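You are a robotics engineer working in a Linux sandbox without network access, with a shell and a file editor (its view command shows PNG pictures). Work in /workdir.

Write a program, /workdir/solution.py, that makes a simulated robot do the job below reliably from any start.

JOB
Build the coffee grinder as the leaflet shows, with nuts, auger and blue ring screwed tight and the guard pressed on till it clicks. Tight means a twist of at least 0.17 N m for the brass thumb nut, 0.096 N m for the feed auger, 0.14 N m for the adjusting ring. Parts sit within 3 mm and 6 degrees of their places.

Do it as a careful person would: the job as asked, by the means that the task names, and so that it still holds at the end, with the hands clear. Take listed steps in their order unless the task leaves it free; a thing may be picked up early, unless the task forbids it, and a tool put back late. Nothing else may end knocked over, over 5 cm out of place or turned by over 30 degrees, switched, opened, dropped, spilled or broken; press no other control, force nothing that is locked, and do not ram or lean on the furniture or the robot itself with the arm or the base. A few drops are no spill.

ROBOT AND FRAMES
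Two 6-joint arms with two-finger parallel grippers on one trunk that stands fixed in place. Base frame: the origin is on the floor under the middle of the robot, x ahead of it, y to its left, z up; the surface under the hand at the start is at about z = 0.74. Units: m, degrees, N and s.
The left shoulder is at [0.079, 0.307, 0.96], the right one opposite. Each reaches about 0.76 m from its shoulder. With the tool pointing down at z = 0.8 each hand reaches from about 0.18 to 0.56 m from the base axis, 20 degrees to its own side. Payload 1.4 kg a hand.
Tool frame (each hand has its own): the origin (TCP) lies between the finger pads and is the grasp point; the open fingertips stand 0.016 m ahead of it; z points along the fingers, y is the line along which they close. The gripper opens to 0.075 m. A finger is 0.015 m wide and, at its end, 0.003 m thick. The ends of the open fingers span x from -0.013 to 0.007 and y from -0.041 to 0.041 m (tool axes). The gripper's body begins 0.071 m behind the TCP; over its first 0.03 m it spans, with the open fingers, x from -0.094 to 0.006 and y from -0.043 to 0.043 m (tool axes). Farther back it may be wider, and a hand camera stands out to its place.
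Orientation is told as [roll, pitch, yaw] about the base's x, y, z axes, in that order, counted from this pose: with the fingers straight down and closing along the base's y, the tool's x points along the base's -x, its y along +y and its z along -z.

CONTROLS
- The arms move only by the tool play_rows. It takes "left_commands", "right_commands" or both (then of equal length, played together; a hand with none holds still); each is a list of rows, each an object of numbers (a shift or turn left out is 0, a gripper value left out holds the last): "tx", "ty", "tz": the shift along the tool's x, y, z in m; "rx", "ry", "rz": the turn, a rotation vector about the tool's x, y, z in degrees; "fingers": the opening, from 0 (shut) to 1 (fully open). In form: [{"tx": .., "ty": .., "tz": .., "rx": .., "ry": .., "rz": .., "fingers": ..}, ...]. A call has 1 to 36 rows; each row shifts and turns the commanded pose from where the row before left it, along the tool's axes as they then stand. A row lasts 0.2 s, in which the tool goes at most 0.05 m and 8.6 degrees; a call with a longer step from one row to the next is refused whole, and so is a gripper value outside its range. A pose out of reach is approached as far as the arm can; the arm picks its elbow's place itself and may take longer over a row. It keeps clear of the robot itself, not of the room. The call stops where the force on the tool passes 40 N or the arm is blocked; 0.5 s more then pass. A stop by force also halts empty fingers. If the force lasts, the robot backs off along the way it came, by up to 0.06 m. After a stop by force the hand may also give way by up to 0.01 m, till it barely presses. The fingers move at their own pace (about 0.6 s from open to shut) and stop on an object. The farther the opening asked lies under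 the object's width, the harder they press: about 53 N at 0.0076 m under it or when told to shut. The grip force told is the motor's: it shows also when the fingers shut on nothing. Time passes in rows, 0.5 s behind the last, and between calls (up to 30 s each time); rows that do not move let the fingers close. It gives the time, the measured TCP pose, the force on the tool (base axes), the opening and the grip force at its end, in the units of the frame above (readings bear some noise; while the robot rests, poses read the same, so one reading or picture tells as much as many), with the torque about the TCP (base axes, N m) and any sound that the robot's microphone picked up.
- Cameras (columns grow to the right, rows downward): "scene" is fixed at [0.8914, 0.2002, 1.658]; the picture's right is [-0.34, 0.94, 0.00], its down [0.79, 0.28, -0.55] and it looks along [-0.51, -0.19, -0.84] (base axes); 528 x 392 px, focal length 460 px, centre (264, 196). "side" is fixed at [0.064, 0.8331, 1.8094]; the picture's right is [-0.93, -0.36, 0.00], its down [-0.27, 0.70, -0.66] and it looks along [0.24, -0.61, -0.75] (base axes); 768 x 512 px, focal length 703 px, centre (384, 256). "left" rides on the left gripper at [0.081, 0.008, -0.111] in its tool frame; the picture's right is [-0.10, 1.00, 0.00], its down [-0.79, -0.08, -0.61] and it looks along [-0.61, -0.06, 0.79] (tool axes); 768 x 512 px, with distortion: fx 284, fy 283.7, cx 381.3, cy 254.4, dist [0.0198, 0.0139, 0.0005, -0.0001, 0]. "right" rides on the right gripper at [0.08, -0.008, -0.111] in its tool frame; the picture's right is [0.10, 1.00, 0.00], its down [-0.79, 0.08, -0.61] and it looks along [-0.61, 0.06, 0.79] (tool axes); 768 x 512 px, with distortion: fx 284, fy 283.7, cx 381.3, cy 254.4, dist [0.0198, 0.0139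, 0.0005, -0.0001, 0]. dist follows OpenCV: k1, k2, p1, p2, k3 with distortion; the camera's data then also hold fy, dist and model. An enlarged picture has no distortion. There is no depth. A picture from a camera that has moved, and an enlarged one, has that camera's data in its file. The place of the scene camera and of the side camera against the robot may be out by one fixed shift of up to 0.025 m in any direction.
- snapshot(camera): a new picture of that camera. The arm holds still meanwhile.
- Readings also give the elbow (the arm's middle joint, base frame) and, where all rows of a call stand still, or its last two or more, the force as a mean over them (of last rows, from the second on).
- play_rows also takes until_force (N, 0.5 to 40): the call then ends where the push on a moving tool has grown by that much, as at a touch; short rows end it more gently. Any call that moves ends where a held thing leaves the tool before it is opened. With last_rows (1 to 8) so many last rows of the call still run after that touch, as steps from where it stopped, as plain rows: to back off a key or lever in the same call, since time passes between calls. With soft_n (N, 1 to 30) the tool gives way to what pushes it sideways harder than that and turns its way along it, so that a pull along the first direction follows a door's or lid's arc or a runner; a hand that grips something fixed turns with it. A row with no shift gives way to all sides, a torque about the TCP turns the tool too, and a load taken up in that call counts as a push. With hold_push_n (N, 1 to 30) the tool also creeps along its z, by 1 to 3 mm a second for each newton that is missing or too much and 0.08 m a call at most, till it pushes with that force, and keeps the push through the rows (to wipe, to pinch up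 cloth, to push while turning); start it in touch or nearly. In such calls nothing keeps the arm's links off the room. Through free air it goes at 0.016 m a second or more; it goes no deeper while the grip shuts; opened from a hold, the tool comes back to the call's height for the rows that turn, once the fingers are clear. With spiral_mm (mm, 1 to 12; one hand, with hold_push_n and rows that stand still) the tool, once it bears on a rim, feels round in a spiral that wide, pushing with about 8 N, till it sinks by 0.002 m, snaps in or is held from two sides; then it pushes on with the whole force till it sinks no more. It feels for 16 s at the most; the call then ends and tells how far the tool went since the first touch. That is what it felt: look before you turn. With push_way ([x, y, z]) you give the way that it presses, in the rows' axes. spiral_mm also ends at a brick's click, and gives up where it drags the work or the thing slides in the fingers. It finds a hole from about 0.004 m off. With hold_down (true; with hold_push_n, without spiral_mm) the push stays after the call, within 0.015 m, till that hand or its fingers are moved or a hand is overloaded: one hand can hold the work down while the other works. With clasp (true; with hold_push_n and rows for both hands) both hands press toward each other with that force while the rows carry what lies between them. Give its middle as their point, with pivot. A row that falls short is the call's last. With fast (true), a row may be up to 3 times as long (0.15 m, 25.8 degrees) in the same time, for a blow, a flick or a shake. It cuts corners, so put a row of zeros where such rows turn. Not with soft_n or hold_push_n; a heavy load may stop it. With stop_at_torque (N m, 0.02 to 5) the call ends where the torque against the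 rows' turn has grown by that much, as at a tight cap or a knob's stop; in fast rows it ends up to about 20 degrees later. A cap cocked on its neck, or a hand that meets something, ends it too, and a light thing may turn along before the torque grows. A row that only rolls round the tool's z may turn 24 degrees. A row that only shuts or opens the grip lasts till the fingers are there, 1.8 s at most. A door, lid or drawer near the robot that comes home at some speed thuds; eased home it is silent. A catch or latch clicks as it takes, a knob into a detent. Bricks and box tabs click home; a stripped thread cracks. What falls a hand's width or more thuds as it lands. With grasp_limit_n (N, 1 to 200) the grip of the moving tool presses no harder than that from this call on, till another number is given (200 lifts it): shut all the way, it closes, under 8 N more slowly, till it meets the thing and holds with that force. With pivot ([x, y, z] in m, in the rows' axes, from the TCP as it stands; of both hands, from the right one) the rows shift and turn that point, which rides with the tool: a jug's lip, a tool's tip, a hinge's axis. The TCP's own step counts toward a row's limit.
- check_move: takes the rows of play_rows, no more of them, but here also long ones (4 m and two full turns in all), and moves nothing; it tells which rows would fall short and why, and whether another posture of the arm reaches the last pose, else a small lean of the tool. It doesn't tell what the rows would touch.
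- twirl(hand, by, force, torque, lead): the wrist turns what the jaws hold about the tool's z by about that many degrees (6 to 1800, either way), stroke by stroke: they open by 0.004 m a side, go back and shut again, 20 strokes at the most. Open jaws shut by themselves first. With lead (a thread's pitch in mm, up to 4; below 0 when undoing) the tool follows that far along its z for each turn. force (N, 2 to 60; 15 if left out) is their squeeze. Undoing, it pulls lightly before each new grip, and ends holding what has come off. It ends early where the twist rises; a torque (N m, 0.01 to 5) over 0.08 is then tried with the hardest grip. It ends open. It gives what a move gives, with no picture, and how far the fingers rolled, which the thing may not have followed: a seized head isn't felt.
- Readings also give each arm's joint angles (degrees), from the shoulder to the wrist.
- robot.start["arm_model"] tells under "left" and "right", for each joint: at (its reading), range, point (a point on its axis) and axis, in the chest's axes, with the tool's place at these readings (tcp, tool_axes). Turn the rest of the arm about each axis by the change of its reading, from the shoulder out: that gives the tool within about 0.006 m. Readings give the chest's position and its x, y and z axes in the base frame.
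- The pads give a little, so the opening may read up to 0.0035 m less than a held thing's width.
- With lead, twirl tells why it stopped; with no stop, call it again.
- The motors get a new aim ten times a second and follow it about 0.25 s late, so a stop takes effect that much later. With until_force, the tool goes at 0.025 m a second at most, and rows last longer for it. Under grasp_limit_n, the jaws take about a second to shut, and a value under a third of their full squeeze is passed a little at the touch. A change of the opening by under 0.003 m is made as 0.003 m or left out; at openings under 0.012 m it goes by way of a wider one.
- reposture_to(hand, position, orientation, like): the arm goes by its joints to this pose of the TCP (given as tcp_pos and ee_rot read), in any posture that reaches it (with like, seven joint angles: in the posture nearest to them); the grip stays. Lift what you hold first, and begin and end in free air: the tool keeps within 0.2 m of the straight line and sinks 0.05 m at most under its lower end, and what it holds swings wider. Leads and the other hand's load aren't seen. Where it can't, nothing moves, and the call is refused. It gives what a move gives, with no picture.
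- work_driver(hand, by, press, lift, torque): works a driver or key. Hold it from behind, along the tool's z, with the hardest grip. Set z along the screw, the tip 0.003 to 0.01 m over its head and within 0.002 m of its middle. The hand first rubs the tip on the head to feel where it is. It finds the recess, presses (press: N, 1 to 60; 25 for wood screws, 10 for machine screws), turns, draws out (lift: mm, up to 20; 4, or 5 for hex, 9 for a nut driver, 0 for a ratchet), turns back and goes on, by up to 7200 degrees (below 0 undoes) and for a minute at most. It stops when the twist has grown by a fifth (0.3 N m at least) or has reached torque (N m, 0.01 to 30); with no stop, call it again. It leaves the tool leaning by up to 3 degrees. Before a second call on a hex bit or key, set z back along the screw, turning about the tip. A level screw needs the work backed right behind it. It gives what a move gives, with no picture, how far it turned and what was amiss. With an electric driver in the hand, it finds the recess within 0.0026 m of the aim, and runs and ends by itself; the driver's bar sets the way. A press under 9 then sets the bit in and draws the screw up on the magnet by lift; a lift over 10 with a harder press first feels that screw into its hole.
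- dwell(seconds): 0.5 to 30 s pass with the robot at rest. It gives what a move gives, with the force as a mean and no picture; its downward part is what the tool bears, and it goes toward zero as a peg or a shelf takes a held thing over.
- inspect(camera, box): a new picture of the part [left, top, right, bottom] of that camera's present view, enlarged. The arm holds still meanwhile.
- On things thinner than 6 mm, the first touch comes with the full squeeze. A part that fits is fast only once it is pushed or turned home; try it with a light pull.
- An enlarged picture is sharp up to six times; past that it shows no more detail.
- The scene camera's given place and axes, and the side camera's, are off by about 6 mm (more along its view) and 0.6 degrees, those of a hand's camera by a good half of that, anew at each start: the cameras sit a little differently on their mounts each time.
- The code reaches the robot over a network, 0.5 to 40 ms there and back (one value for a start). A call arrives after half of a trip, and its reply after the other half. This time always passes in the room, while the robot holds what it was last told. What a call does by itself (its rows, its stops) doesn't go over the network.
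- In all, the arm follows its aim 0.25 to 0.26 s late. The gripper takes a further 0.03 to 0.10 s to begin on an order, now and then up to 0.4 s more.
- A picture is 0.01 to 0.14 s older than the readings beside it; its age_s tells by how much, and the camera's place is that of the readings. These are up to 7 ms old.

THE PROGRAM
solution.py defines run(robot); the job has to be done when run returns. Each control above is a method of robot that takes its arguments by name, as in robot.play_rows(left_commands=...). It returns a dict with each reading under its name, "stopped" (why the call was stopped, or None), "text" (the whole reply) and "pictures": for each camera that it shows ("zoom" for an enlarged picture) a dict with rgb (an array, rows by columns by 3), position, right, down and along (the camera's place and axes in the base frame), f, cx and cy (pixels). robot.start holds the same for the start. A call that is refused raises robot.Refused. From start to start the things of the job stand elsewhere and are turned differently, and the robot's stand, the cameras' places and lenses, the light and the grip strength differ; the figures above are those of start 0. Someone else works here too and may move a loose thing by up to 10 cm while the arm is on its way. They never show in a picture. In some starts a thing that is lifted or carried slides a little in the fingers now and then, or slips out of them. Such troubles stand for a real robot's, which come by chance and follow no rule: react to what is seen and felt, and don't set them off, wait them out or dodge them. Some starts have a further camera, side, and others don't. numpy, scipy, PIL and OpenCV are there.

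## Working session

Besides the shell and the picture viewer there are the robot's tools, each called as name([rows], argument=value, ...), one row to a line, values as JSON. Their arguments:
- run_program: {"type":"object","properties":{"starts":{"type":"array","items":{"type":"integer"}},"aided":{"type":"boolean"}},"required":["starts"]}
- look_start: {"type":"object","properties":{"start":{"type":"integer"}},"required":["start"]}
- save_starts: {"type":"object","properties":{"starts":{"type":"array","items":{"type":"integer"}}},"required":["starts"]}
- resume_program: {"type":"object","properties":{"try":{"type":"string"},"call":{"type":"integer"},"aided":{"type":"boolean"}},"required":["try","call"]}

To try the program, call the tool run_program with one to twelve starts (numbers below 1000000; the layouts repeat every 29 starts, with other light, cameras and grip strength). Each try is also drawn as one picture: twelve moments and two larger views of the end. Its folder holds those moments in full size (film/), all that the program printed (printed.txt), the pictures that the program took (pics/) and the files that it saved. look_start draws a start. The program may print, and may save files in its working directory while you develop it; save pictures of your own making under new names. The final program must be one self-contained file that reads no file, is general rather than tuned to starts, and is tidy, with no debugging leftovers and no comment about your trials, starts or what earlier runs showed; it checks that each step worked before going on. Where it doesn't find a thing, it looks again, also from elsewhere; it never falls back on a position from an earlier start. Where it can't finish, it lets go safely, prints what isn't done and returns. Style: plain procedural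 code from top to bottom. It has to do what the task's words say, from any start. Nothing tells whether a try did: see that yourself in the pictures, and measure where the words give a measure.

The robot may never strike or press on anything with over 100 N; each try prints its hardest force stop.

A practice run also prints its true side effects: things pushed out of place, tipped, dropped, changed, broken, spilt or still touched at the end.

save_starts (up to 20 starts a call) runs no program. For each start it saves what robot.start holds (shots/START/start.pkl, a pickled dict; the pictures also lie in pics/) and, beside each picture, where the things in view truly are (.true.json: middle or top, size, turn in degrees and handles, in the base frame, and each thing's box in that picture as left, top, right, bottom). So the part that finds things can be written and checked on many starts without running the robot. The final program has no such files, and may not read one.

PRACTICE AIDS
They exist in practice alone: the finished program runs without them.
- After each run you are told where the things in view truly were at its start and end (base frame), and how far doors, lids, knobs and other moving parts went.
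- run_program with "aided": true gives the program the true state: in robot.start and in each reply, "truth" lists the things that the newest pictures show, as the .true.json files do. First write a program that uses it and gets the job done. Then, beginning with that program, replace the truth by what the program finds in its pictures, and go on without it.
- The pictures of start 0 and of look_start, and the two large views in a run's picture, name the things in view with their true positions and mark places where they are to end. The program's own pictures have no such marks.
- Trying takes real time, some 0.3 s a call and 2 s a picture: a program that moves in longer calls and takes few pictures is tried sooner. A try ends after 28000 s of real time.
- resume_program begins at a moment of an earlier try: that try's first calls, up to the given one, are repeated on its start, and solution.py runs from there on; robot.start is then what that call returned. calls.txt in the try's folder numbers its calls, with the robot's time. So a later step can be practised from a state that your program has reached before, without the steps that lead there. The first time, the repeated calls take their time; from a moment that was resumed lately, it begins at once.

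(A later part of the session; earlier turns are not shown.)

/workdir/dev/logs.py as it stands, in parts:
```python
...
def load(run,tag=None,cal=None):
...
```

```bash
cd /workdir; cat src/70_work.py
```

```text
# ---------------------------------------------------------------- handling parts

def seat_of(kind, number):
    """Where a part belongs, going by the part that it rests on."""
    host = {SPRING: CHAMBER, CARRIER: CHAMBER, BURR: CARRIER, RING: CARRIER, GASKET: RING, GUARD: RING}.get(kind)
    if host is None:
        return job.base.pose @ kind.seats[number]
    under = parts_of(host)[0].seat
    under = frame(turn(UP * heading(under[:, 0])), under[:3, 3])
    return job.base.pose @ under @ inverse(host.seats[0]) @ kind.seats[number]


def take(item, way):
    arm, kind, grasp = way.arm, item.kind, way.grasp
    item.pose = way.pick @ grasp
    item.refused.append((arm, way.pick))
    anchor(arm)
    descend_to(arm, shifted(way.pick, UP * 25 * MM), way.width + SPARE)
    view, radius = look_at(arm, ball(centre_of(item), extent(kind) + 16 * MM)), extent(kind) + kind.height / 2
    spread = (2.5 * MM, 2.5 * MM, 0.8 * MM, 1 * DEG, 1 * DEG, 2 * DEG)
    starts = item.pose, slid(kind.solids, item.pose, view, centre_of(item), extent(kind), 7 * MM)
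    cover = solids_of(each for each in built() if each is not item)
    found = max((fit(kind.solids, pose, [view], radius, fine_grains(kind), spread, cover, 0.05 * MM) for pose in starts),
                key=lambda guess: guess.score)
    if found.score < 0.45 * item.score:
        raise Failed("the %s isn't under the hand" % kind.name)
    item.pose = found.pose
    pick = item.pose @ inverse(grasp)
    glide(arm, shifted(pick, UP * 12 * MM), learn=True)
    settle(arm, shifted(pick, UP * 12 * MM), UP * TIP, tolerance(1.5, 4, 2.5, 3), 3)
    glide(arm, pick)
    settle(arm, pick, UP * TIP, tolerance(2, 1.3, 3, 3), 3)
    set_fingers(arm, (way.width - 6 * MM) * (kind is GASKET), kind.squeeze)
    if abs(arm.opening - way.width + 1 * MM) > 3.5 * MM and kind is not GASKET:
        raise Failed("the fingers missed the %s" % kind.name)
    item.grasp, item.home = inverse(hand_pose(arm)) @ item.pose, item.pose
    item.grasp[1, 3] = grasp[1, 3]
    arm.held, arm.width, arm.grip_width = item, way.width, arm.opening
    if kind is not BASE:
        rise(arm)


def rise(arm, pace=1):
    """Lifts the hand straight up; if it is over what is built, then clear of that."""
    pose = hand_pose(arm)
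    top = max(carried(item.pose, item.kind.hull)[:, 2].max() for item in built())
    needed = (top + 8 * MM - hand_points(arm, pose)[:, 2].min()) * (flat_length(pose[:3, 3] - job.base.pose[:3, 3]) < 0.09)
    follow(arm, nearest_joints(arm, [shifted(pose, UP * height) for height in np.linspace(0, max(needed, 28 * MM), 5)[1:]]), pace=pace)


def set_down(arm, pose):
    """Sets the held part on the ground."""
    item = arm.held
    goal = pose @ inverse(item.grasp)
    descend_to(arm, shifted(goal, UP * 22 * MM))
    glide(arm, shifted(goal, UP * 5 * MM), learn=True)
    glide(arm, shifted(goal, -UP * 2 * MM))
    settle(arm, shifted(goal, -UP * 1 * MM), item.grasp[:3, 3], tolerance(20, 2, 4, 20), 2)
    let_go(arm)
    item.pose = righted(item.kind, item.pose)
    withdraw(arm)


def lined_up(arm, seat):
    """The tool's pose that puts the held part on seat with the least turn."""
    item = arm.held
    spin = heading((inverse(seat) @ hand_pose(arm) @ item.grasp)[:, 0])
    if item.kind.folds:
        spin -= wrap(spin, 2 * np.pi / item.kind.folds)
    return seat @ frame(turn(UP * spin)) @ inverse(item.grasp)


def height_over(arm, seat):
    return (hand_pose(arm) @ arm.held.grasp)[2, 3] - seat[2, 3]


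def shoulder_sink(arm, point):
    """How a point of the tool moves for each radian that the shoulder alone lets it down."""
    pose, points, axes = chain(arm, true_joints(arm))
    return cross(axes[1], carried(pose, point) - points[1])


def sink(arm, point, depth):
    """Lets the hand down, or up, by the shoulder alone, as far as it goes without force."""
    end = carried(hand_pose(arm), point)[2] - depth
    for more in np.array([0, 1.5, 3]) * MM * np.sign(depth):
        left = carried(hand_pose(arm), point)[2] - end
        if left * np.sign(depth) < 2.5 * MM or (more > 0 and arm.force[2] > 4):
            return
        follow(arm, [true_joints(arm) + np.eye(6)[1] * (left + more) / -shoulder_sink(arm, point)[2]])


def aim_over(arm, seat):
    """Sets the part where the shoulder alone will lower it onto its pin."""
    kind, foot = arm.held.kind, arm.held.grasp[:3, 3]
    slope = shoulder_sink(arm, foot)
    slope /= -slope[2]
    shear = np.eye(6)
    shear[:2, 2] = slope[:2]
    goal = shifted(lined_up(arm, seat), UP * (kind.entry - 1 * MM) - slope * (HOVER + 1 * MM))
    spin = np.clip(0.6 * MM / kind.radius / DEG, 0, 3) if kind.folds else 20
    if norm((goal - hand_pose(arm))[:3, 3]) > 7 * MM:
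        glide(arm, goal, learn=True)
    return settle(arm, goal, foot, tolerance(0.7, 3, 2.5 if kind.radius > 20 * MM else 4, spin) @ shear, 8)


def on_pin(arm):
    """Whether something holds the part back as the wrist sways it to and fro along the gap between the fingers."""
    foot, aim = arm.held.grasp[:3, 3], arm.aim.copy()
    pose, points, axes = chain(arm, true_joints(arm))
    start, ways, sway = carried(pose, foot), [], np.zeros(6)
    sway[3:5] = unit(np.linalg.solve(jacobian(start, points, axes)[:2, 3:5], cross(UP, pose[:3, 1])[:2])) * 2.3 * DEG
    for side in (1, -1):
        send(arm, [aim + side * sway / 2, aim + side * sway])
        ways.append(flat_length(carried(hand_pose(arm), foot) - start))
    send(arm, [aim])
    return max(ways) < 4.5 * MM


def has_entered(arm, number):
    """Whether the held part, let down, is on its pin or in its bore. Where something stopped it, the pictures tell."""
    kind = arm.held.kind
    if height_over(arm, seat_of(kind, number)) < max(kind.entry - 4.5 * MM, 1.5 * MM) and arm.force[2] < 2.5 and not kind.tight:
        return kind is not SPRING or on_pin(arm)
    follow(arm, [true_joints(arm)])
    sight_held(arm, True)
    offset = (hand_pose(arm) @ arm.held.grasp - seat_of(kind, number))[:3, 3]
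    depth = kind.entry - offset[2]
    return depth > 2 * MM and flat_length(offset) < np.interp(depth / MM, (3.5, 4, 6), (2, 2.6, 3.3)) * MM


def enter(arm, number):
    """Gets the held part onto its pin or into its bore."""
    item, kind = arm.held, arm.held.kind
    for attempt, aside in enumerate(np.array([0, 0.6, 1.6, -1.4, 3, -2.6]) * MM):
        if sight_held(arm, attempt % 3 > 0) < (0.42 if kind is GASKET else 0.15):
            raise Failed("the %s isn't seen in the fingers" % kind.name)
        seat = seat_of(kind, number)
        aim_over(arm, shifted(seat, aside * unit(cross(UP, hand_pose(arm)[:3, 1]))))
        sink(arm, item.grasp[:3, 3], height_over(arm, seat) - max(kind.entry - 7 * MM, -1 * MM))
        if has_entered(arm, number):
            return seat_of(kind, number)
        glide(arm, shifted(hand_pose(arm), UP * (kind.entry + HOVER + 3 * MM - height_over(arm, seat))))
    raise Failed("the %s doesn't go onto its place" % kind.name)


def let_go(arm):
    """Opens the fingers; where they meet something in opening, then a little higher."""
    item = arm.held
    item.pose, arm.held = hand_pose(arm) @ item.grasp, None
    follow(arm, [true_joints(arm)])
    for _ in range(4):
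        set_fingers(arm, arm.width + 5 * MM)
        if arm.opening > arm.width:
            break
        set_fingers(arm, arm.opening - 3.5 * MM)
        sink(arm, UP * TIP, -5 * MM)
    return item


def withdraw(arm):
    rise(arm, 1.5)
    set_fingers(arm, OPEN)


def confirm(arm, item, number, highest):
    """Looks, if need be from other sides too, whether a part is on its pin. Tells how far it stands over its seat."""
    for yaw in (None, -50, 50):
        seat = seat_of(item.kind, number)
        if yaw:
            travel(arm, viewpoint(arm, seat[:3, 3] + item.kind.middle, yaw * DEG, 0.07), OPEN)
        height, score = sight_seated(arm, item, seat, 0, item.kind.entry if yaw else highest)
        if score > (0.34 if item.kind in (CONE, AUGER) else 0.4):
            return height
    item.seat = None
    raise Failed("the %s isn't on its place" % item.kind.name)


def put_on(way, number):
    """Brings the held part to its place and lets it slide down there."""
    arm = way.arm
    item, kind, job.clicked = arm.held, arm.held.kind, False
    descend_to(arm, shifted(way.place @ way.grasp @ inverse(item.grasp), UP * (kind.entry + 12 * MM)))
    watch(arm, way.place[:3, 3] + UP * kind.entry / 2)
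    seat = enter(arm, number)
    if kind is GASKET:
        # The fingers squeeze the gasket narrower than its ring, so they have to open above that.
        for height in (5.5 * MM, 4.5 * MM, 5.5 * MM):
            sink(arm, item.grasp[:3, 3], height_over(arm, seat) - height)
    else:
        glide(arm, shifted(lined_up(arm, seat), UP * max(way.stop or -1 * MM, kind.release)))
    let_go(arm)
    drop = item.pose[2, 3] - seat[2, 3]
    item.pose = shifted(item.pose, -UP * drop)
    item.seat = inverse(job.base.pose) @ item.pose
    withdraw(arm)
    return confirm(arm, item, number, max(drop, 0) + 3 * MM)


def press_plan(item, top, opening, avoid):
    """The handiest arm and pose that set both fingertips on a part's top, turned away from the poses to avoid."""
    poses = GRASP_TURNS.copy()
    corner = poses[..., :3, 2] * TIP - poses[..., :3, 0] * np.clip(poses[..., 2:3, 0] * 0.1, -5 * MM, 5 * MM)
    poses[..., :3, 3] = top - corner
    costs = np.array([strain(arm, poses, opening, 30 * MM, 2 * DEG) for arm in job.arms])
    costs += ((LEANS - 11 * DEG) / (15 * DEG)) ** 2 + sum(3 * (poses[..., :3, 1] @ bad[:3, 1]) ** 2 for bad in avoid)
    cloud = cloud_near(top, item)
    for k in np.argsort(costs.ravel())[:400]:
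        index = np.unravel_index(k, costs.shape)
        if np.isfinite(costs[index]) and room_at(poses[index[1:]], opening, cloud) > 1.5 * MM:
            return job.arms[index[0]], poses[index[1:]]
    raise Failed("no hand can press on the %s" % item.kind.name)


def press(item, number, height, avoid):
    """Presses a part down with the fingertips, harder and harder, until it clicks or the force is spent."""
    kind, seat, opening = item.kind, seat_of(item.kind, number), 2 * item.kind.crown - 2 * MM
    arm, pose = press_plan(item, seat[:3, 3] + UP * (height + kind.crown_height), opening, avoid)
    avoid.append(pose)
    descend_to(arm, shifted(pose, UP * 20 * MM), OPEN)
    watch(arm, seat[:3, 3])
    pose = shifted(pose, -UP * height)
    height = confirm(arm, item, number, kind.entry)
    pose = shifted(pose, (seat_of(kind, number) - seat)[:3, 3] + UP * height)
    set_fingers(arm, opening)
    glide(arm, shifted(pose, UP * 4 * MM), learn=True)
    settle(arm, shifted(pose, UP * 4 * MM), UP * TIP, tolerance(1.3, 2.5, 3, 8), 4)
    glide(arm, shifted(pose, -UP * 1 * MM))
    for force in np.arange(5, 2 * kind.push, 4.5):
        low = (hand_pose(arm) - pose)[2, 3]
        stopped = glide(arm, shifted(pose, UP * (low - 1 * MM)), push=-UP * force, may_stop=True)
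        if stopped or job.clicked or arm.force[2] > kind.push:
            break
    follow(arm, [true_joints(arm)])
    withdraw(arm)
    return confirm(arm, item, number, max(height, 0) + 2 * MM)


def nudge(item):
    """Draws a part that the fingers can't get round into the open, with the fingertips on its top."""
    points, centre = carried(item.pose, item.kind.hull), centre_of(item)
    cloud, room = cloud_near(centre, item), item.kind.radius + 20 * MM
    away = max((level(angle) * 24 * MM for angle in SPINS), key=lambda way: min(flat_length(cloud - centre - way).min(), room)
               - 0.3 * min(span(arm, centre + way) for arm in job.arms))
    arm, pose = press_plan(item, points[np.argmax(points[:, 2] - 0.1 * flat_length(points - centre))], 0, [])
    descend_to(arm, shifted(pose, UP * 12 * MM), 0)
    glide(arm, shifted(pose, UP * 3 * MM), learn=True)
    settle(arm, shifted(pose, UP * 3 * MM), UP * TIP, tolerance(1.5, 2, 4, 10), 3)
    for goal in (pose, shifted(pose, away)):
        glide(arm, goal, push=-UP * 3)
    withdraw(arm)
    item.pose = shifted(item.pose, away * 0.5)


def stroke_plan(item, low):
    """The longest run of tool poses, clockwise round a seated part, along which the fingers can hold it."""
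    table, widths, dislike = grasp_table(item.kind)
    cloud, best = cloud_near(low, item), None
    for arm in sorted(job.arms, key=lambda arm: span(arm, low)):
        for poses, width, extra in zip(frame(None, low) @ table[:3], widths, dislike[:, 0, 0]):
            cost = strain(arm, poses, width, item.kind.entry + 10 * MM)
            for lean in np.flatnonzero((LEANS > -1 * DEG) & (LEANS < 51 * DEG)):
                run = []
                for spin in range(2 * len(SPINS), 0, -1):
                    pose = poses[spin % len(SPINS), lean]
                    fits = np.isfinite(cost[spin % len(SPINS), lean]) and room_at(pose, width + 10 * MM, cloud) > 3 * MM
                    run = run + [pose] if fits else []
                    merit = min(len(run), 42) - 4 * extra - LEANS[lean] / (5 * DEG) - 20 * span(arm, low)
                    if len(run) > 3 and (best is None or merit > best.merit):
                        best = Record(arm=arm, merit=merit, poses=run, width=width, low=low)
    if best is None:
        raise Failed("no hand can turn the %s" % item.kind.name)
    return best


def tighten(arm, item, axis, wide):
    """With a firm grip, turns on in small steps until the wrist bears well over the twist that is asked for."""
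    set_fingers(arm, 0, 40)
    start, joints, aim = hand_pose(arm), true_joints(arm), arm.aim.copy()
    wanted, angle, twist = 1.5 * item.kind.tight + 0.08, 0.0, -0.1
    while twist < wanted and angle < 50 * DEG:
        angle += max((wanted + 0.06 - twist) / STIFFNESS[5], 1.2 * DEG)
        send(arm, [aim + joint_path(arm, [turned(start, -UP * angle, axis)])[0] - joints])
        twist = (arm.torque[2] + (abs(arm.aim[5] - arm.joints[5]) - arm.lag[:, 5].mean()) * STIFFNESS[5]) / 2
    follow(arm, [true_joints(arm)])
    set_fingers(arm, wide)
    if twist < wanted:
        glide(arm, start)
    return twist >= wanted


def rewind(arm, path):
    follow(arm, path[:np.argmin(np.abs(path[:, 5] - true_joints(arm)[5])) + 1][::-1], learn=True, pace=2.9)


def screw(item, number):
    """Screws a part down by light strokes, whose slip spares the thread, and then tightens it."""
    kind, seat = item.kind, seat_of(item.kind, number)
    run = stroke_plan(item, seat[:3, 3])
    arm, wide, height = run.arm, run.width + 10 * MM, item.pose[2, 3] - seat[2, 3]
    descend_to(arm, shifted(run.poses[0], UP * (height + 25 * MM)), wide)
    watch(arm, seat[:3, 3])
    height, _ = sight_seated(arm, item, seat, height, kind.entry)
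    advance, met = kind.pitch * len(run.poses) / len(SPINS), False
    for stroke, spent in enumerate(np.arange(-height, height + 6 * MM + 3 * advance, advance), 1):
        seat, near = seat_of(kind, number), 2.2 * MM + 0.25 * max(spent, 0)
        poses = [shifted(pose, seat[:3, 3] - run.low + UP * max(height, 0)) for pose in run.poses]
        path = joint_path(arm, poses)
        if stroke == 1:
            glide(arm, poses[0], learn=True)
        if settle(arm, poses[0], UP * TIP, tolerance(2.2 - 0.7 * met, 1.6, 5, 10), 2) > 5:
            raise Failed("the fingers are caught beside the %s" % kind.name)
        if met and height < near and tighten(arm, item, seat[:3, 3], wide):
            withdraw(arm)
            return confirm(arm, item, number, 3 * MM)
        set_fingers(arm, 0, kind.stroke_grip)
        stop = {"stop_at_torque": 0.07} if height < near + advance and not met else {}
        met = follow(arm, path, push=-UP * 2, pace=2, may_stop=True, **stop) or height < -1 * MM
        set_fingers(arm, wide)
        rewind(arm, path)
        height -= advance
        if met or stroke % max(4, 80 // len(poses)) == 0:
            height, _ = sight_seated(arm, item, seat, max(height, 0), max(height, 0) + 3 * MM)
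    raise Failed("the %s doesn't screw down" % kind.name)
```

```bash
cd /workdir; rm -f pics/v.png; python3 dev/ov.py 1 0.7 '034_start279/ov/575_*.jpg' '034_start279/ov/409_*.jpg'; cat src/20_arm.py src/25_move.py; python3 - <<'E'
import pickle,numpy as np
np.set_printoptions(precision=1,suppress=True,linewidth=200)
M=pickle.load(open('runs/034_start279/moves.pkl','rb'))
for m in M:
    if 376<=m[0]<=392 or 553<=m[0]<=580: print(m[0],m[1][0],'aim',np.degrees(m[3]),'aim-j',np.degrees(m[3]-m[4]),'F',m[5],'T',np.round(m[6]*100))
E
```

```text
# ---------------------------------------------------------------- the arms' kinematics

def make_arm(name, start):
    model = start["arm_model"][name]
    chest = np.array([0.0, 0.0, round(start["chest position"][2], 2)])
    axes = Rotation.from_matrix(np.array(model["tool_axes"]).T).as_matrix()
    arm = Record(name=name, side=1 if name == "left" else -1, at=np.radians(model["at"])[JOINTS],
                 range=np.radians(model["range"])[JOINTS], points=np.array(model["point"])[JOINTS] + chest,
                 axes=unit(np.array(model["axis"])[JOINTS]), tool=frame(axes, model["tcp"] + chest),
                 stand=np.eye(4), offset=np.zeros(6), play=np.zeros(6), lag=LAG.copy(), push=np.zeros(3),
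                 held=None, width=0.0, wariness=0.0)
    arm.told_mount = inverse(arm.tool) @ told_camera(start["pictures"][name])
    arm.mount = arm.told_mount.copy()
    arm.joints, arm.aim = arm.at.copy(), arm.at.copy()
    tool, arm.square, _ = chain(arm, SQUARE)
    arm.wrist = carried(inverse(tool), [*arm.square[5, :2], arm.square[4, 2]])
    return arm


def told_camera(picture):
    axes = np.stack([picture["right"], picture["down"], picture["along"]], 1)
    return frame(Rotation.from_matrix(axes).as_matrix(), picture["position"])


def chain(arm, joints):
    """The tool's pose, and each joint's point and axis."""
    rotation, shift = arm.stand[:3, :3], arm.stand[:3, 3]
    points, axes = np.empty((6, 3)), np.empty((6, 3))
    for k in range(6):
        points[k], axes[k] = rotation @ arm.points[k] + shift, rotation @ arm.axes[k]
        rotation = rotation @ turn(arm.axes[k] * (joints[k] - arm.at[k]))
        shift = points[k] - rotation @ arm.points[k]
    return frame(rotation, shift) @ arm.tool, points, axes


def jacobian(point, points, axes):
    return np.vstack([cross(axes, point - points).T, axes.T])


def pose_error(goal, pose):
    rotation = cv2.Rodrigues(goal[:3, :3] @ pose[:3, :3].T)[0][:, 0]
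    return np.concatenate([goal[:3, 3] - pose[:3, 3], rotation])


def off_trunk(arm, poses):
    """How far the hand keeps off the robot's stand, both where it is and where the robot believes it to be."""
    poses, foot, gaps = inverse(arm.stand) @ poses, arm.square[0], []
    for *local, radius in HAND_BALLS:
        x, y, z = np.moveaxis(poses[..., :3, :3] @ local + poses[..., :3, 3], -1, 0)
        gaps += [np.hypot(x - foot[0], np.abs(y) - abs(foot[1])) - 0.055 - radius, np.maximum(x - 0.15, z - 0.835) - radius]
    return np.min(gaps, 0) - 0.14 * norm(arm.offset[3:]) - arm.wariness


def postures(arm, goals):
    """The true joint angles for tool poses, and how far they keep within range and off the trunk (below 0: they don't)."""
    gap = off_trunk(arm, goals)
    goals, (foot, shoulder, elbow, cuff, wrist, _) = inverse(arm.stand) @ goals, arm.square
    x, z = goals[..., :3, 0], goals[..., :3, 2]
    centre = goals[..., :3, :3] @ arm.wrist + goals[..., :3, 3] - foot
    out = unit(centre * [1, 1, 0])
    across = cross(UP, out)
    roll = np.arcsin(np.clip(dot(z, across), -1, 1))
    pitch = np.arctan2(-dot(z, out), -z[..., 2])
    back = -out * np.cos(pitch)[..., None] + UP * np.sin(pitch)[..., None]
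    spin = np.arctan2(dot(cross(back, x), z), dot(back, x))
    ahead = dot(centre, out) + (cuff - wrist)[2] * np.sin(pitch) - (shoulder - foot)[0]
    above = centre[..., 2] + (cuff - wrist)[2] * np.cos(pitch) - (shoulder - foot)[2]
    upper, fore = norm(elbow - shoulder), norm(cuff - elbow)
    bend = np.arccos(np.clip((ahead ** 2 + above ** 2 - upper ** 2 - fore ** 2) / (2 * upper * fore), -1, 0.985))
    second = np.arctan2(ahead, above) - np.arctan2(fore * np.sin(bend), upper + fore * np.cos(bend))
    third = bend + np.arctan2((cuff - elbow)[2], (cuff - elbow)[0])
    joints = np.stack([-arm.side * np.arctan2(out[..., 1], out[..., 0]), second, third,
                       wrap(pitch + np.pi - second - third), np.pi / 2 + arm.side * roll, -arm.side * spin], -1)
    room = np.minimum(joints - np.maximum(arm.offset, 0) - arm.range[:, 0],
                      arm.range[:, 1] - joints + np.minimum(arm.offset, 0)).min(-1)
    slack = np.minimum(upper + fore - 4 * MM - np.hypot(ahead, above), gap)
    return joints, np.min([room, slack / 0.15, 60 * DEG - np.abs(roll), 72 * DEG - joints[..., 0]], 0) - 3 * DEG


def track_joints(arm, told, angles, turn_noise):
    """Merges the read pose and the read joint angles, and follows the play in the gears."""
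    pose, points, axes = chain(arm, angles)
    weight = 1 / np.array([0.1 * MM] * 3 + [turn_noise] * 3 + [0.05 * DEG] * 6)
    slope = np.vstack([jacobian(pose[:3, 3], points, axes), np.eye(6)]) * weight[:, None]
    error = np.concatenate([pose_error(arm.stand @ told, pose), np.zeros(6)]) * weight
    joints = angles + np.linalg.lstsq(slope, error, rcond=None)[0]
    arm.play = np.clip(arm.play + joints - arm.joints, -PLAY, PLAY)
    arm.joints = joints


def sag(arm, joints):
    """How far the links bend under their weight."""
    pose, points, axes = chain(arm, joints)
    centres = np.array([points[3]] * 3 + [carried(pose, [-0.035, 0, -0.12])] * 3)
    return -FLEX * cross(axes, centres - points)[:, 2]


def true_joints(arm):
    return arm.joints - arm.play + arm.offset + sag(arm, arm.joints)


def motor_joints(arm, joints):
    return joints - arm.offset - sag(arm, joints - arm.offset)


def hand_pose(arm):
    return chain(arm, true_joints(arm))[0]


def bearing(arm, point):
    return heading(point - arm.square[0])


def span(arm, point):
    return norm((point - arm.square[0])[:2])


# ---------------------------------------------------------------- moving

def take_readings(reply):
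    for arm in job.arms:
        axes = Rotation.from_euler("xyz", reply[arm.name + "_ee_rot"], degrees=True).as_matrix() @ TOOL_DOWN
        angles = np.radians(reply[arm.name + "_joint angles"])[JOINTS]
        track_joints(arm, frame(axes, reply[arm.name + "_tcp_pos"]), angles, 0.04 * DEG)
        arm.opening = reply[arm.name + "_opening"]
        arm.force = np.array(reply[arm.name + "_wrist_force"])
        arm.torque = np.array(reply[arm.name + "_torque"])
    job.clicked |= any(sound in str(reply.get("heard")) for sound in ("snap", "click"))
    job.reply = reply


def anchor(arm):
    """Rows are steps from the last command, so after a stop that command is set afresh to where the arm stands."""
    for _ in range(2):
        arm.aim, arm.push = arm.joints.copy(), np.zeros(3)
        pose = inverse(arm.stand) @ chain(arm, arm.aim)[0]
        angles = Rotation.from_matrix(pose[:3, :3] @ TOOL_DOWN).as_euler("xyz", degrees=True)
        try:
            take_readings(job.robot.reposture_to(hand=arm.name, position=pose[:3, 3].tolist(), orientation=angles.tolist(),
                                                 like=np.insert(arm.aim / DEG, 2, 0).tolist()))
        except job.robot.Refused:
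            return
        if not job.reply["stopped"]:
            return


def send(arm, aims, opening=None, pace=1, may_stop=False, **options):
    """Plays motor aims as rows. Tells whether they were stopped, which is a mishap unless may_stop is set."""
    rows, pose = [], chain(arm, arm.aim)[0]
    for aim in aims:
        goal = chain(arm, aim)[0]
        step = inverse(pose) @ goal
        count = int(max(norm(step[:3, 3]) / 0.048, norm(turn_vector(step[:3, :3])) / (8.4 * DEG)) / pace) + 1
        for later in [between(pose, goal, k / count) for k in range(1, count + 1)]:
            step, pose = inverse(pose) @ later, later
            values = np.concatenate([step[:3, 3], turn_vector(step[:3, :3]) / DEG])
            rows.append(dict(zip(("tx", "ty", "tz", "rx", "ry", "rz"), values.tolist())))
    if opening is not None:
        rows[0]["fingers"] = float(np.clip(opening / OPEN, 0, 1))
    if pace > 1:
        options["fast"] = True
        rows += [{"tx": 0.0}] * 2
    for first in range(0, len(rows), 36):
        reply = job.robot.play_rows(**{arm.name + "_commands": rows[first:first + 36]}, **options)
        take_readings(reply)
        if reply["stopped"] or "out of reach" in reply["text"]:
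            arm.wariness += 8 * MM * ("robot's body" in reply["text"])
            for each in job.arms:
                anchor(each)
            if may_stop:
                return True
            raise Failed("the %s arm stopped: %s" % (arm.name, reply["stopped"] or "out of reach"))
    arm.aim = aims[-1].copy()
    return False


def set_fingers(arm, opening, force=200):
    send(arm, [arm.aim], opening, grasp_limit_n=force)


def follow(arm, path, opening=None, push=0 * UP, learn=False, pace=1, **options):
    """Moves through true joint angles. Each aim leads by what friction takes, and by what the push (N) needs."""
    now = true_joints(arm)
    path = np.array([now, *path])
    poses = np.array([chain(arm, joints)[0] for joints in path])
    lengths = [max(norm(step[:3]) / 0.03, norm(step[3:]) / (5.5 * DEG), 1e-6) / pace
               for step in map(pose_error, poses[1:], poses[:-1])]
    marks = np.concatenate([[0], np.cumsum(lengths)])
    share = np.linspace(0, 1, int(marks[-1]) + 4)[1:]
    path = np.array([np.interp(share * share * (3 - 2 * share) * marks[-1], marks, column) for column in path.T]).T
    aims, last, way = [], now, np.zeros(6)
    for k, joints in enumerate(path):
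        coming = path[min(k + 2, len(path) - 1)] - last
        way = np.where(np.abs(coming) > 0.5 * LEAST, np.sign(coming), way)
        last = np.where(way != 0, joints, last)
        lead = np.select([way < 0, way > 0], [-arm.lag[0] - PLAY, arm.lag[1] + PLAY], arm.play + (arm.lag[1] - arm.lag[0]) / 2)
        aim = motor_joints(arm, last) + lead
        pose, points, axes = chain(arm, joints)
        force = arm.push + (push - arm.push) * min((k + 1) / 3, 1)
        aims.append(aim + jacobian(carried(pose, UP * TIP), points, axes)[:3].T @ force / STIFFNESS)
    arm.push = push
    stopped = send(arm, aims, opening, pace, **options)
    if learn:
        went, ways = true_joints(arm) - now, np.array([[-1], [1]])
        seen = ways * (arm.aim - arm.joints) + 0.2 * DEG * (np.abs(went) < 0.3 * LEAST)
        rate = 0.5 if np.abs(went).max() < 3 * DEG else 0.15
        arm.lag = np.clip(arm.lag + rate * (way == ways) * np.clip(seen - arm.lag, -LAG, LAG), 0.2 * LAG, 2.2 * LAG)
    return stopped


def nearest_joints(arm, poses):
    return np.clip(postures(arm, np.array(poses))[0], *(arm.range + [1.5 * DEG, -1.5 * DEG]).T + arm.offset)


def joint_path(arm, poses):
    if postures(arm, np.array(poses))[1].min() < -5 * DEG:
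        raise Failed("a move is out of the %s arm's reach" % arm.name)
    return nearest_joints(arm, poses)


def glide(arm, goal, **options):
    """A straight move."""
    start = hand_pose(arm)
    return follow(arm, joint_path(arm, [between(start, goal, share) for share in (0.25, 0.5, 0.75, 1)]), **options)


def settle(arm, goal, point, weight, tries=5):
    """Nudges as few joints as will do until the tool stands at goal. The error that counts is weight times the
    shift of point (tool axes) and the turn; it is to get below 1."""
    choices = (np.arange(1, 64)[:, None] >> np.arange(6)) & 1 > 0
    for attempt in range(tries + 1):
        now = true_joints(arm)
        pose, points, axes = chain(arm, now)
        error = weight @ pose_error(goal @ frame(None, point), pose @ frame(None, point))
        if norm(error) < 1 or attempt == tries:
            return norm(error)
        slope, options = weight @ jacobian(carried(pose, point), points, axes), []
        for moving in choices:
            step = np.zeros(6)
            some = slope[:, moving]
            step[moving] = np.linalg.solve(some.T @ some + np.eye(moving.sum()) / (4 * DEG) ** 2, some.T @ error)
            step = np.sign(step) * np.maximum(np.abs(step), LEAST)
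            options.append((norm(error - slope @ step) ** 2 + ((slope * SCATTER * moving) ** 2).sum(), step))
        follow(arm, [now + min(options, key=lambda option: option[0])[1]], learn=True)


def tolerance(level_mm, height_mm, tilt, spin):
    return np.diag(1 / np.array([level_mm * MM, level_mm * MM, height_mm * MM, tilt * DEG, tilt * DEG, spin * DEG]))

376 r aim [29.1 58.7 58.1 44.9 84.9 -4.7] aim-j [-0.  -0.  -0.9  0.7 -0.  -0.2] F [-0.8 -0.3 -0.1] T [-1.  1.  0.]
377 r aim [29.1 58.7 58.1 44.9 84.9 -4.7] aim-j [-0.1 -0.1 -0.5  0.4 -0.  -0.2] F [-0.8 -1.   0. ] T [ 8.  7. -1.]
378 r aim [ 31.3  64.   50.   55.8 103.3  50.9] aim-j [ 0.2  1.  -0.1  0.8  0.4  0.8] F [-1.8 -1.2  1. ] T [ 1. -1. -1.]
379 r aim [ 31.3  64.   50.   55.8 103.3  50.9] aim-j [ 0.2  1.  -0.3  0.9  0.4  0.8] F [ 0.1 -0.4  0.5] T [ 1. -1.  5.]
380 r aim [28.8 57.8 59.5 43.6 84.5 -4.8] aim-j [-0.3 -0.8 -0.3  0.2 -0.4 -0.6] F [-0.9 -0.4 -0.3] T [ 0. -2. -1.]
381 r aim [29.  58.5 59.5 42.8 84.9 -5.2] aim-j [-0.1 -0.1 -0.2 -0.4 -0.1 -0.9] F [-1.1 -1.3  0.3] T [ 1.  3. -5.]
382 r aim [29.  58.5 59.5 42.8 84.9 -5.2] aim-j [-0.1  0.  -0.3  0.2  0.1 -0.6] F [ 1.3  0.7 -0.1] T [-2.  3. -4.]
383 r aim [ 31.3  64.1  50.   55.7 103.3  50.9] aim-j [ 0.2  0.8 -0.   1.2 -0.1  0.4] F [-1.1 -1.5  0.7] T [10.  0.  7.]
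384 r aim [ 31.3  64.1  50.   55.7 103.3  50.9] aim-j [ 0.3  0.3  0.4  0.1 -0.   0.5] F [-2.4 -1.4 -0.4] T [-1. -2. -2.]
385 r aim [28.8 57.8 59.4 43.6 84.5 -4.9] aim-j [-0.3 -1.   0.2 -0.  -0.5 -0.6] F [ 1.5  0.7 -0.3] T [-3.  1. -1.]
386 r aim [29.  58.8 59.  43.9 85.  -3.4] aim-j [-0.1 -0.1 -0.5  0.3 -0.   0.5] F [-0.4  0.5  0.7] T [-2. -2.  1.]
387 r aim [29.1 58.8 57.9 45.  85.1 -5.1] aim-j [-0.1 -0.1 -0.7  0.6  0.  -0.5] F [0.9 0.6 0.3] T [3. 0. 1.]
388 r aim [29.1 58.8 57.9 45.  85.1 -5.1] aim-j [-0.2 -0.1  0.   0.4  0.2 -0.5] F [ 0.3 -0.3  1.2] T [4. 0. 1.]
389 r aim [ 31.3  64.1  50.1  55.7 103.3  51. ] aim-j [ 0.2  1.5 -0.3  1.3 -0.3  0.8] F [-1.9 -1.2  2.9] T [-1.  0.  6.]
390 r aim [ 31.3  64.1  50.1  55.7 103.3  51. ] aim-j [ 0.2  0.5  0.4  0.2 -0.1  0.7] F [-1.9 -1.3 -0.4] T [-5.  0.  0.]
391 r aim [28.8 57.8 59.4 43.6 84.5 -4.7] aim-j [-0.2 -1.6  1.  -0.6 -0.4 -0.5] F [ 0.5  1.5 -0.7] T [-6.  0. -2.]
392 r aim [29.  59.2 56.9 45.9 85.  -4.3] aim-j [-0.1 -0.3 -0.2  0.5 -0.1 -0.2] F [-0.4 -1.2 -0.5] T [-2.  1.  4.]
553 r aim [29.1 58.5 59.8 44.  85.  -5.7] aim-j [-0.1 -1.3  2.8 -0.9 -0.1 -0.6] F [1.1 2.  0.1] T [ 0. -1. -3.]
554 r aim [29.1 58.5 59.8 44.  85.  -5.7] aim-j [-0.2 -1.3  2.8 -1.2  0.1 -0.4] F [-2.5 -0.3 -0.4] T [ 1. -2. -2.]
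555 r aim [ 31.3  64.2  51.   54.3 103.2  50.9] aim-j [ 0.3 -0.6  3.9 -2.1 -0.3  0.7] F [-2.4 -3.3  3.1] T [8. 2. 5.]
556 r aim [ 31.3  64.2  51.   54.3 103.2  50.9] aim-j [ 0.3 -0.5  3.7 -1.5 -0.2  0.4] F [1.7 0.6 0.4] T [-2.  2.  1.]
557 r aim [28.7 56.6 60.7 42.5 84.5 -4.7] aim-j [-0.3 -2.5  2.6 -1.1 -0.4 -0.6] F [1.2 1.  0.4] T [-7.  0.  0.]
558 r aim [28.9 58.3 60.1 43.3 84.9 -4.2] aim-j [-0.2 -0.8  2.  -0.4 -0.  -0.2] F [1.5 1.5 0.4] T [-2. -2.  2.]
559 r aim [29.  58.3 60.1 43.4 84.9 -4.1] aim-j [-0.2 -1.1  2.5 -0.8 -0.1 -0.1] F [-1.1 -1.3 -0.4] T [-2.  1. -1.]
560 r aim [29.  58.3 60.1 43.4 84.9 -4.1] aim-j [-0.3 -1.1  2.4 -0.6  0.1 -0.2] F [0.8 0.1 1.8] T [2. 4. 2.]
561 r aim [ 31.3  64.2  51.   54.3 103.2  50.9] aim-j [ 0.4 -0.2  3.3 -1.3 -0.4  1.1] F [-1.6 -2.4  3.8] T [-2.  3.  3.]
562 r aim [ 31.3  64.2  51.   54.3 103.2  50.9] aim-j [ 0.3 -0.4  3.3 -1.3 -0.4  0.8] F [-0.5 -1.6  0.1] T [-2. -1. -1.]
563 r aim [28.7 56.6 60.7 42.4 84.5 -4.7] aim-j [-0.4 -2.4  2.4 -0.5 -0.8 -0.8] F [0.2 0.4 0.4] T [-4. -2. -2.]
564 r aim [29.1 58.2 60.6 42.6 85.3 -4.8] aim-j [-0.2 -0.9  2.4 -0.4 -0.  -0.6] F [-1.7 -0.6  0.2] T [ 3.  1. -2.]
565 r aim [29.2 58.3 60.5 42.8 85.2 -4.4] aim-j [-0.1 -1.1  3.  -0.8  0.1 -0.2] F [ 1.5 -0.1  0.3] T [-3. -1.  0.]
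566 r aim [29.2 58.3 60.5 42.8 85.2 -4.4] aim-j [-0.2 -1.1  3.  -0.9 -0.1 -0.2] F [-0.9 -0.9  1.1] T [ 0. -1. -1.]
567 r aim [29.3 54.7 50.8 52.4 85.3 -4.3] aim-j [ 0.  -3.3  2.5 -0.8  0.1 -0.1] F [ 0.6  0.1 -0.6] T [-3. -4.  0.]
568 r aim [29.3 54.7 50.8 52.4 85.3 -4.3] aim-j [-0.  -3.1  2.5 -0.9  0.1 -0. ] F [-0.1  0.3  0. ] T [ 0. -3.  0.]
569 r aim [29.3 41.8 66.6 51.1 88.5  4.4] aim-j [-0.  -2.7  2.3 -0.3  0.5  0.2] F [ 1.6  2.  -0.2] T [ 4. -1. -1.]
572 r aim [29.2 56.4 50.9 54.8 84.5 -4.6] aim-j [-0.1 -0.8  1.5 -0.4 -0.6 -0.6] F [-3.  -1.8 -0.6] T [-4. -2.  1.]
573 r aim [29.2 57.8 58.1 46.8 85.1 -4.1] aim-j [-0.1 -0.3  2.4 -0.8 -0.1 -0.2] F [-0.6 -0.2  0.4] T [-3.  2.  2.]
576 r aim [28.7 59.3 61.  42.2 85.1 -4. ] aim-j [-0.3 -0.6  2.7 -0.9 -0.1 -0.2] F [-1.1 -1.   1.4] T [-1.  4.  3.]
577 r aim [29.  59.  57.4 45.  85.2 -3.2] aim-j [-0.1 -1.2  2.1 -0.1 -0.   0.4] F [-0.8 -0.1 -0.1] T [ 2. -4. -2.]
578 r aim [29.  59.2 58.3 44.9 85.2 -2.9] aim-j [-0.2 -1.4  3.8 -1.1 -0.   0.2] F [1.2 1.  0.4] T [-2.  0.  2.]
579 r aim [29.  59.2 58.3 44.9 85.2 -2.9] aim-j [-0.2 -1.3  3.7 -1.1 -0.1  0.2] F [-0.8  0.8  0.2] T [1. 2. 1.]
580 r aim [29.1 56.3 48.1 54.3 85.2 -3.3] aim-j [ 0.  -3.1  2.5 -0.6  0.  -0.1] F [-0.1  0.  -0.5] T [-1.  1.  0.]
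```

View /workdir/pics/v.png

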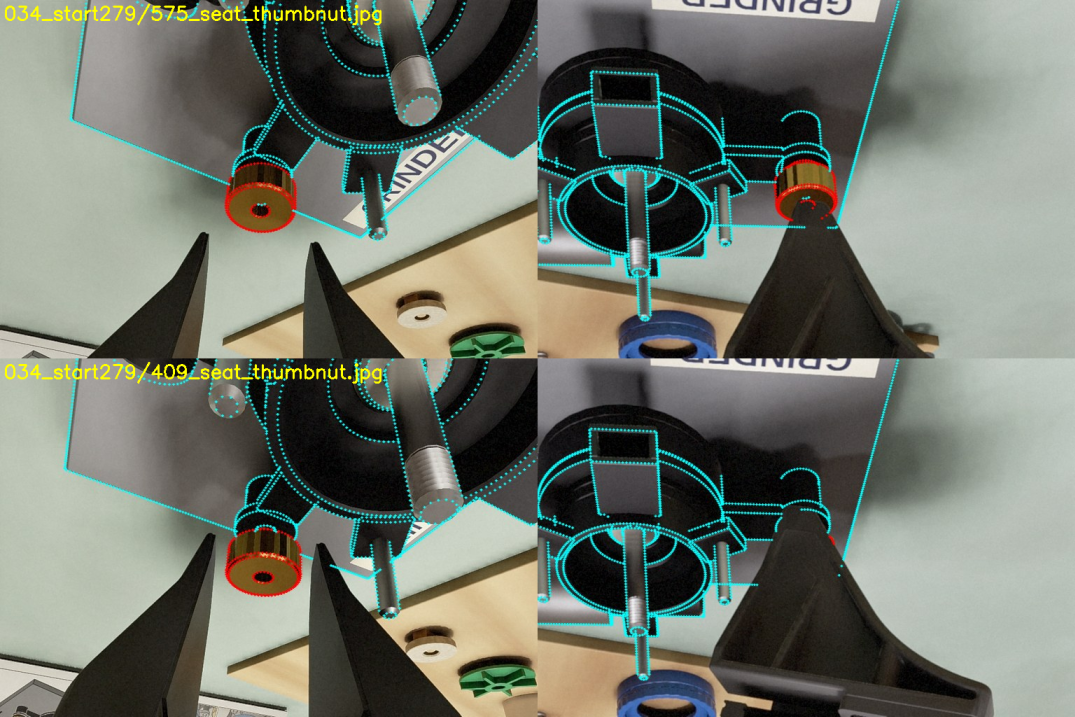

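```bash
cd /workdir; sed -n 378,388p runs/034_start279/calls.txt | cut -c1-260; grep -il "refus" runs/03[134]_*/calls.txt; cat runs/03[134]_*/calls.txt | grep -c reposture; python3 - <<'E'
import pickle,numpy as np,glob,re
np.set_printoptions(precision=1,suppress=True,linewidth=200)
for d in sorted(glob.glob('runs/03[34]_*')):
    M=pickle.load(open(d+'/moves.pkl','rb'))
    out=[]
    for a in ('left','right'):
        X=np.array([[m[0],*np.degrees(m[3]-m[4])] for m in M if m[1]==a])
        W=np.array([np.median(X[i:i+13,1:],0) for i in range(len(X)-13)])
        k=np.abs(W[:,1:4]).max(1).argmax()
        out.append('%s call %d %s'%(a[0],X[k+6,0],W[k]))
    print(d[5:],*out)
E
```

```text
378 647.6 s play_rows
379 648.5 s play_rows
380 650.7 s play_rows
381 651.8 s play_rows
382 653.3 s play_rows
383 655.9 s play_rows
384 656.8 s play_rows
385 659.0 s play_rows
386 660.1 s play_rows
387 661.3 s play_rows
388 663.4 s play_rows
1160
033_start232 l call 80 [ 3.9 -0.4  2.1 12.1 -6.8  1.6] r call 993 [-0.   1.  -0.3  0.1  0.   0.1]
033_start238 l call 81 [ 2.9 -0.7  2.5 12.8 -5.   0.7] r call 1086 [-0.   0.9  0.1 -0.1 -0.1 -0.1]
033_start243 l call 108 [ 2.7 -0.7  2.5 16.  -4.5  0.2] r call 1006 [-0.  -0.9  0.2 -0.2  0.   0. ]
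033_start245 l call 252 [-0.3  1.  -1.4  1.   0.  -0.2] r call 342 [ 0.1  0.8  0.1 -0.5  0.  -0.1]
033_start248 l call 59 [ 2.3 -0.3  2.8 16.3 -3.7  0.4] r call 733 [-0.1  0.8 -0.  -0.2  0.  -0. ]
033_start249 l call 534 [-0.  -0.8 -0.3  0.1 -0.   0. ] r call 79 [ 0.2 -0.   0.8  1.1 -0.6  0.3]
033_start250 l call 113 [ 0.  -1.1  0.  -0.   0.1  0.1] r call 60 [ 1.9 -0.7  2.5 14.4 -3.7  1.7]
033_start252 l call 499 [ 0.1 -0.3  0.9 -1.   0.3 -1.4] r call 765 [-0.   0.9 -0.2  0.1  0.   0. ]
033_start254 l call 653 [-0.2  0.7 -2.4  0.9  0.  -0.1] r call 1548 [ 0.1  0.9 -0.5 -0.1  0.1  0. ]
033_start255 l call 429 [-0.1 -0.1  1.  -1.4  0.3 -2.2] r call 238 [ 0.   1.3 -0.5  0.5 -0.   0.2]
033_start258 l call 402 [-0.1 -0.4  1.4 -0.7  0.1  0. ] r call 1008 [-0.   1.8  0.4  1.2  0.  -0. ]
033_start259 l call 58 [ 2.8 -0.5  2.5 17.  -5.3  1.9] r call 17 [ 0.1  0.3  0.  -0.  -0.3  0.2]
034_start262 l call 732 [ 0.1  0.6 -1.3  0.6  0.3 -0.3] r call 524 [ 0.1 -0.5  0.9 -1.1  0.6  2. ]
034_start263 l call 526 [-0.2  1.  -0.9  1.   0.   0.3] r call 151 [ 3.2 -0.6  2.3 11.2 -5.7  0.4]
034_start264 l call 61 [ 3.  -0.4  2.4 14.5 -6.2  1.3] r call 984 [-0.  -1.1  0.1 -0.2 -0.1  0. ]
034_start265 l call 58 [ 3.5 -0.4  2.4 14.3 -6.5  1. ] r call 821 [ 0.1 -1.   0.  -0.  -0.   0.1]
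034_start268 l call 269 [ 0.2  0.6 -1.3  1.6 -0.1 -0.2] r call 457 [ 0.  -0.3  0.7 -1.5 -0.2  2.3]
034_start270 l call 1128 [0.1 1.6 1.  0.8 0.1 0.1] r call 1083 [-0.1 -1.   0.1  0.1  0.  -0. ]
034_start274 l call 261 [-0.1 -0.   0.9 -1.4  0.2 -1.4] r call 1096 [ 0.1  1.   0.4 -0.4 -0.   0. ]
034_start279 l call 105 [-0.   0.  -0.7  0.4 -0.   0.2] r call 599 [-0.1 -1.6  3.4 -1.2  0.1 -0.2]
034_start281 l call 59 [ 3.4 -0.6  2.6 14.2 -6.8  0.9] r call 786 [ 0.   0.8  0.3 -0.2 -0.1  0. ]
034_start285 l call 108 [-0.2 -0.8  0.2 -0.1 -0.   0. ] r call 450 [ 0.  -0.1  0.6 -1.9  0.5  2.1]
034_start286 l call 59 [ 2.5  0.8  2.4 17.1 -5.2  1.3] r call 795 [ 0.1  0.8  0.1 -0.2  0.  -0. ]
034_start288 l call 58 [ 2.8 -0.6  2.5 17.  -4.8  1.7] r call 841 [ 0.1  0.8 -0.3 -0.1  0.   0. ]
```

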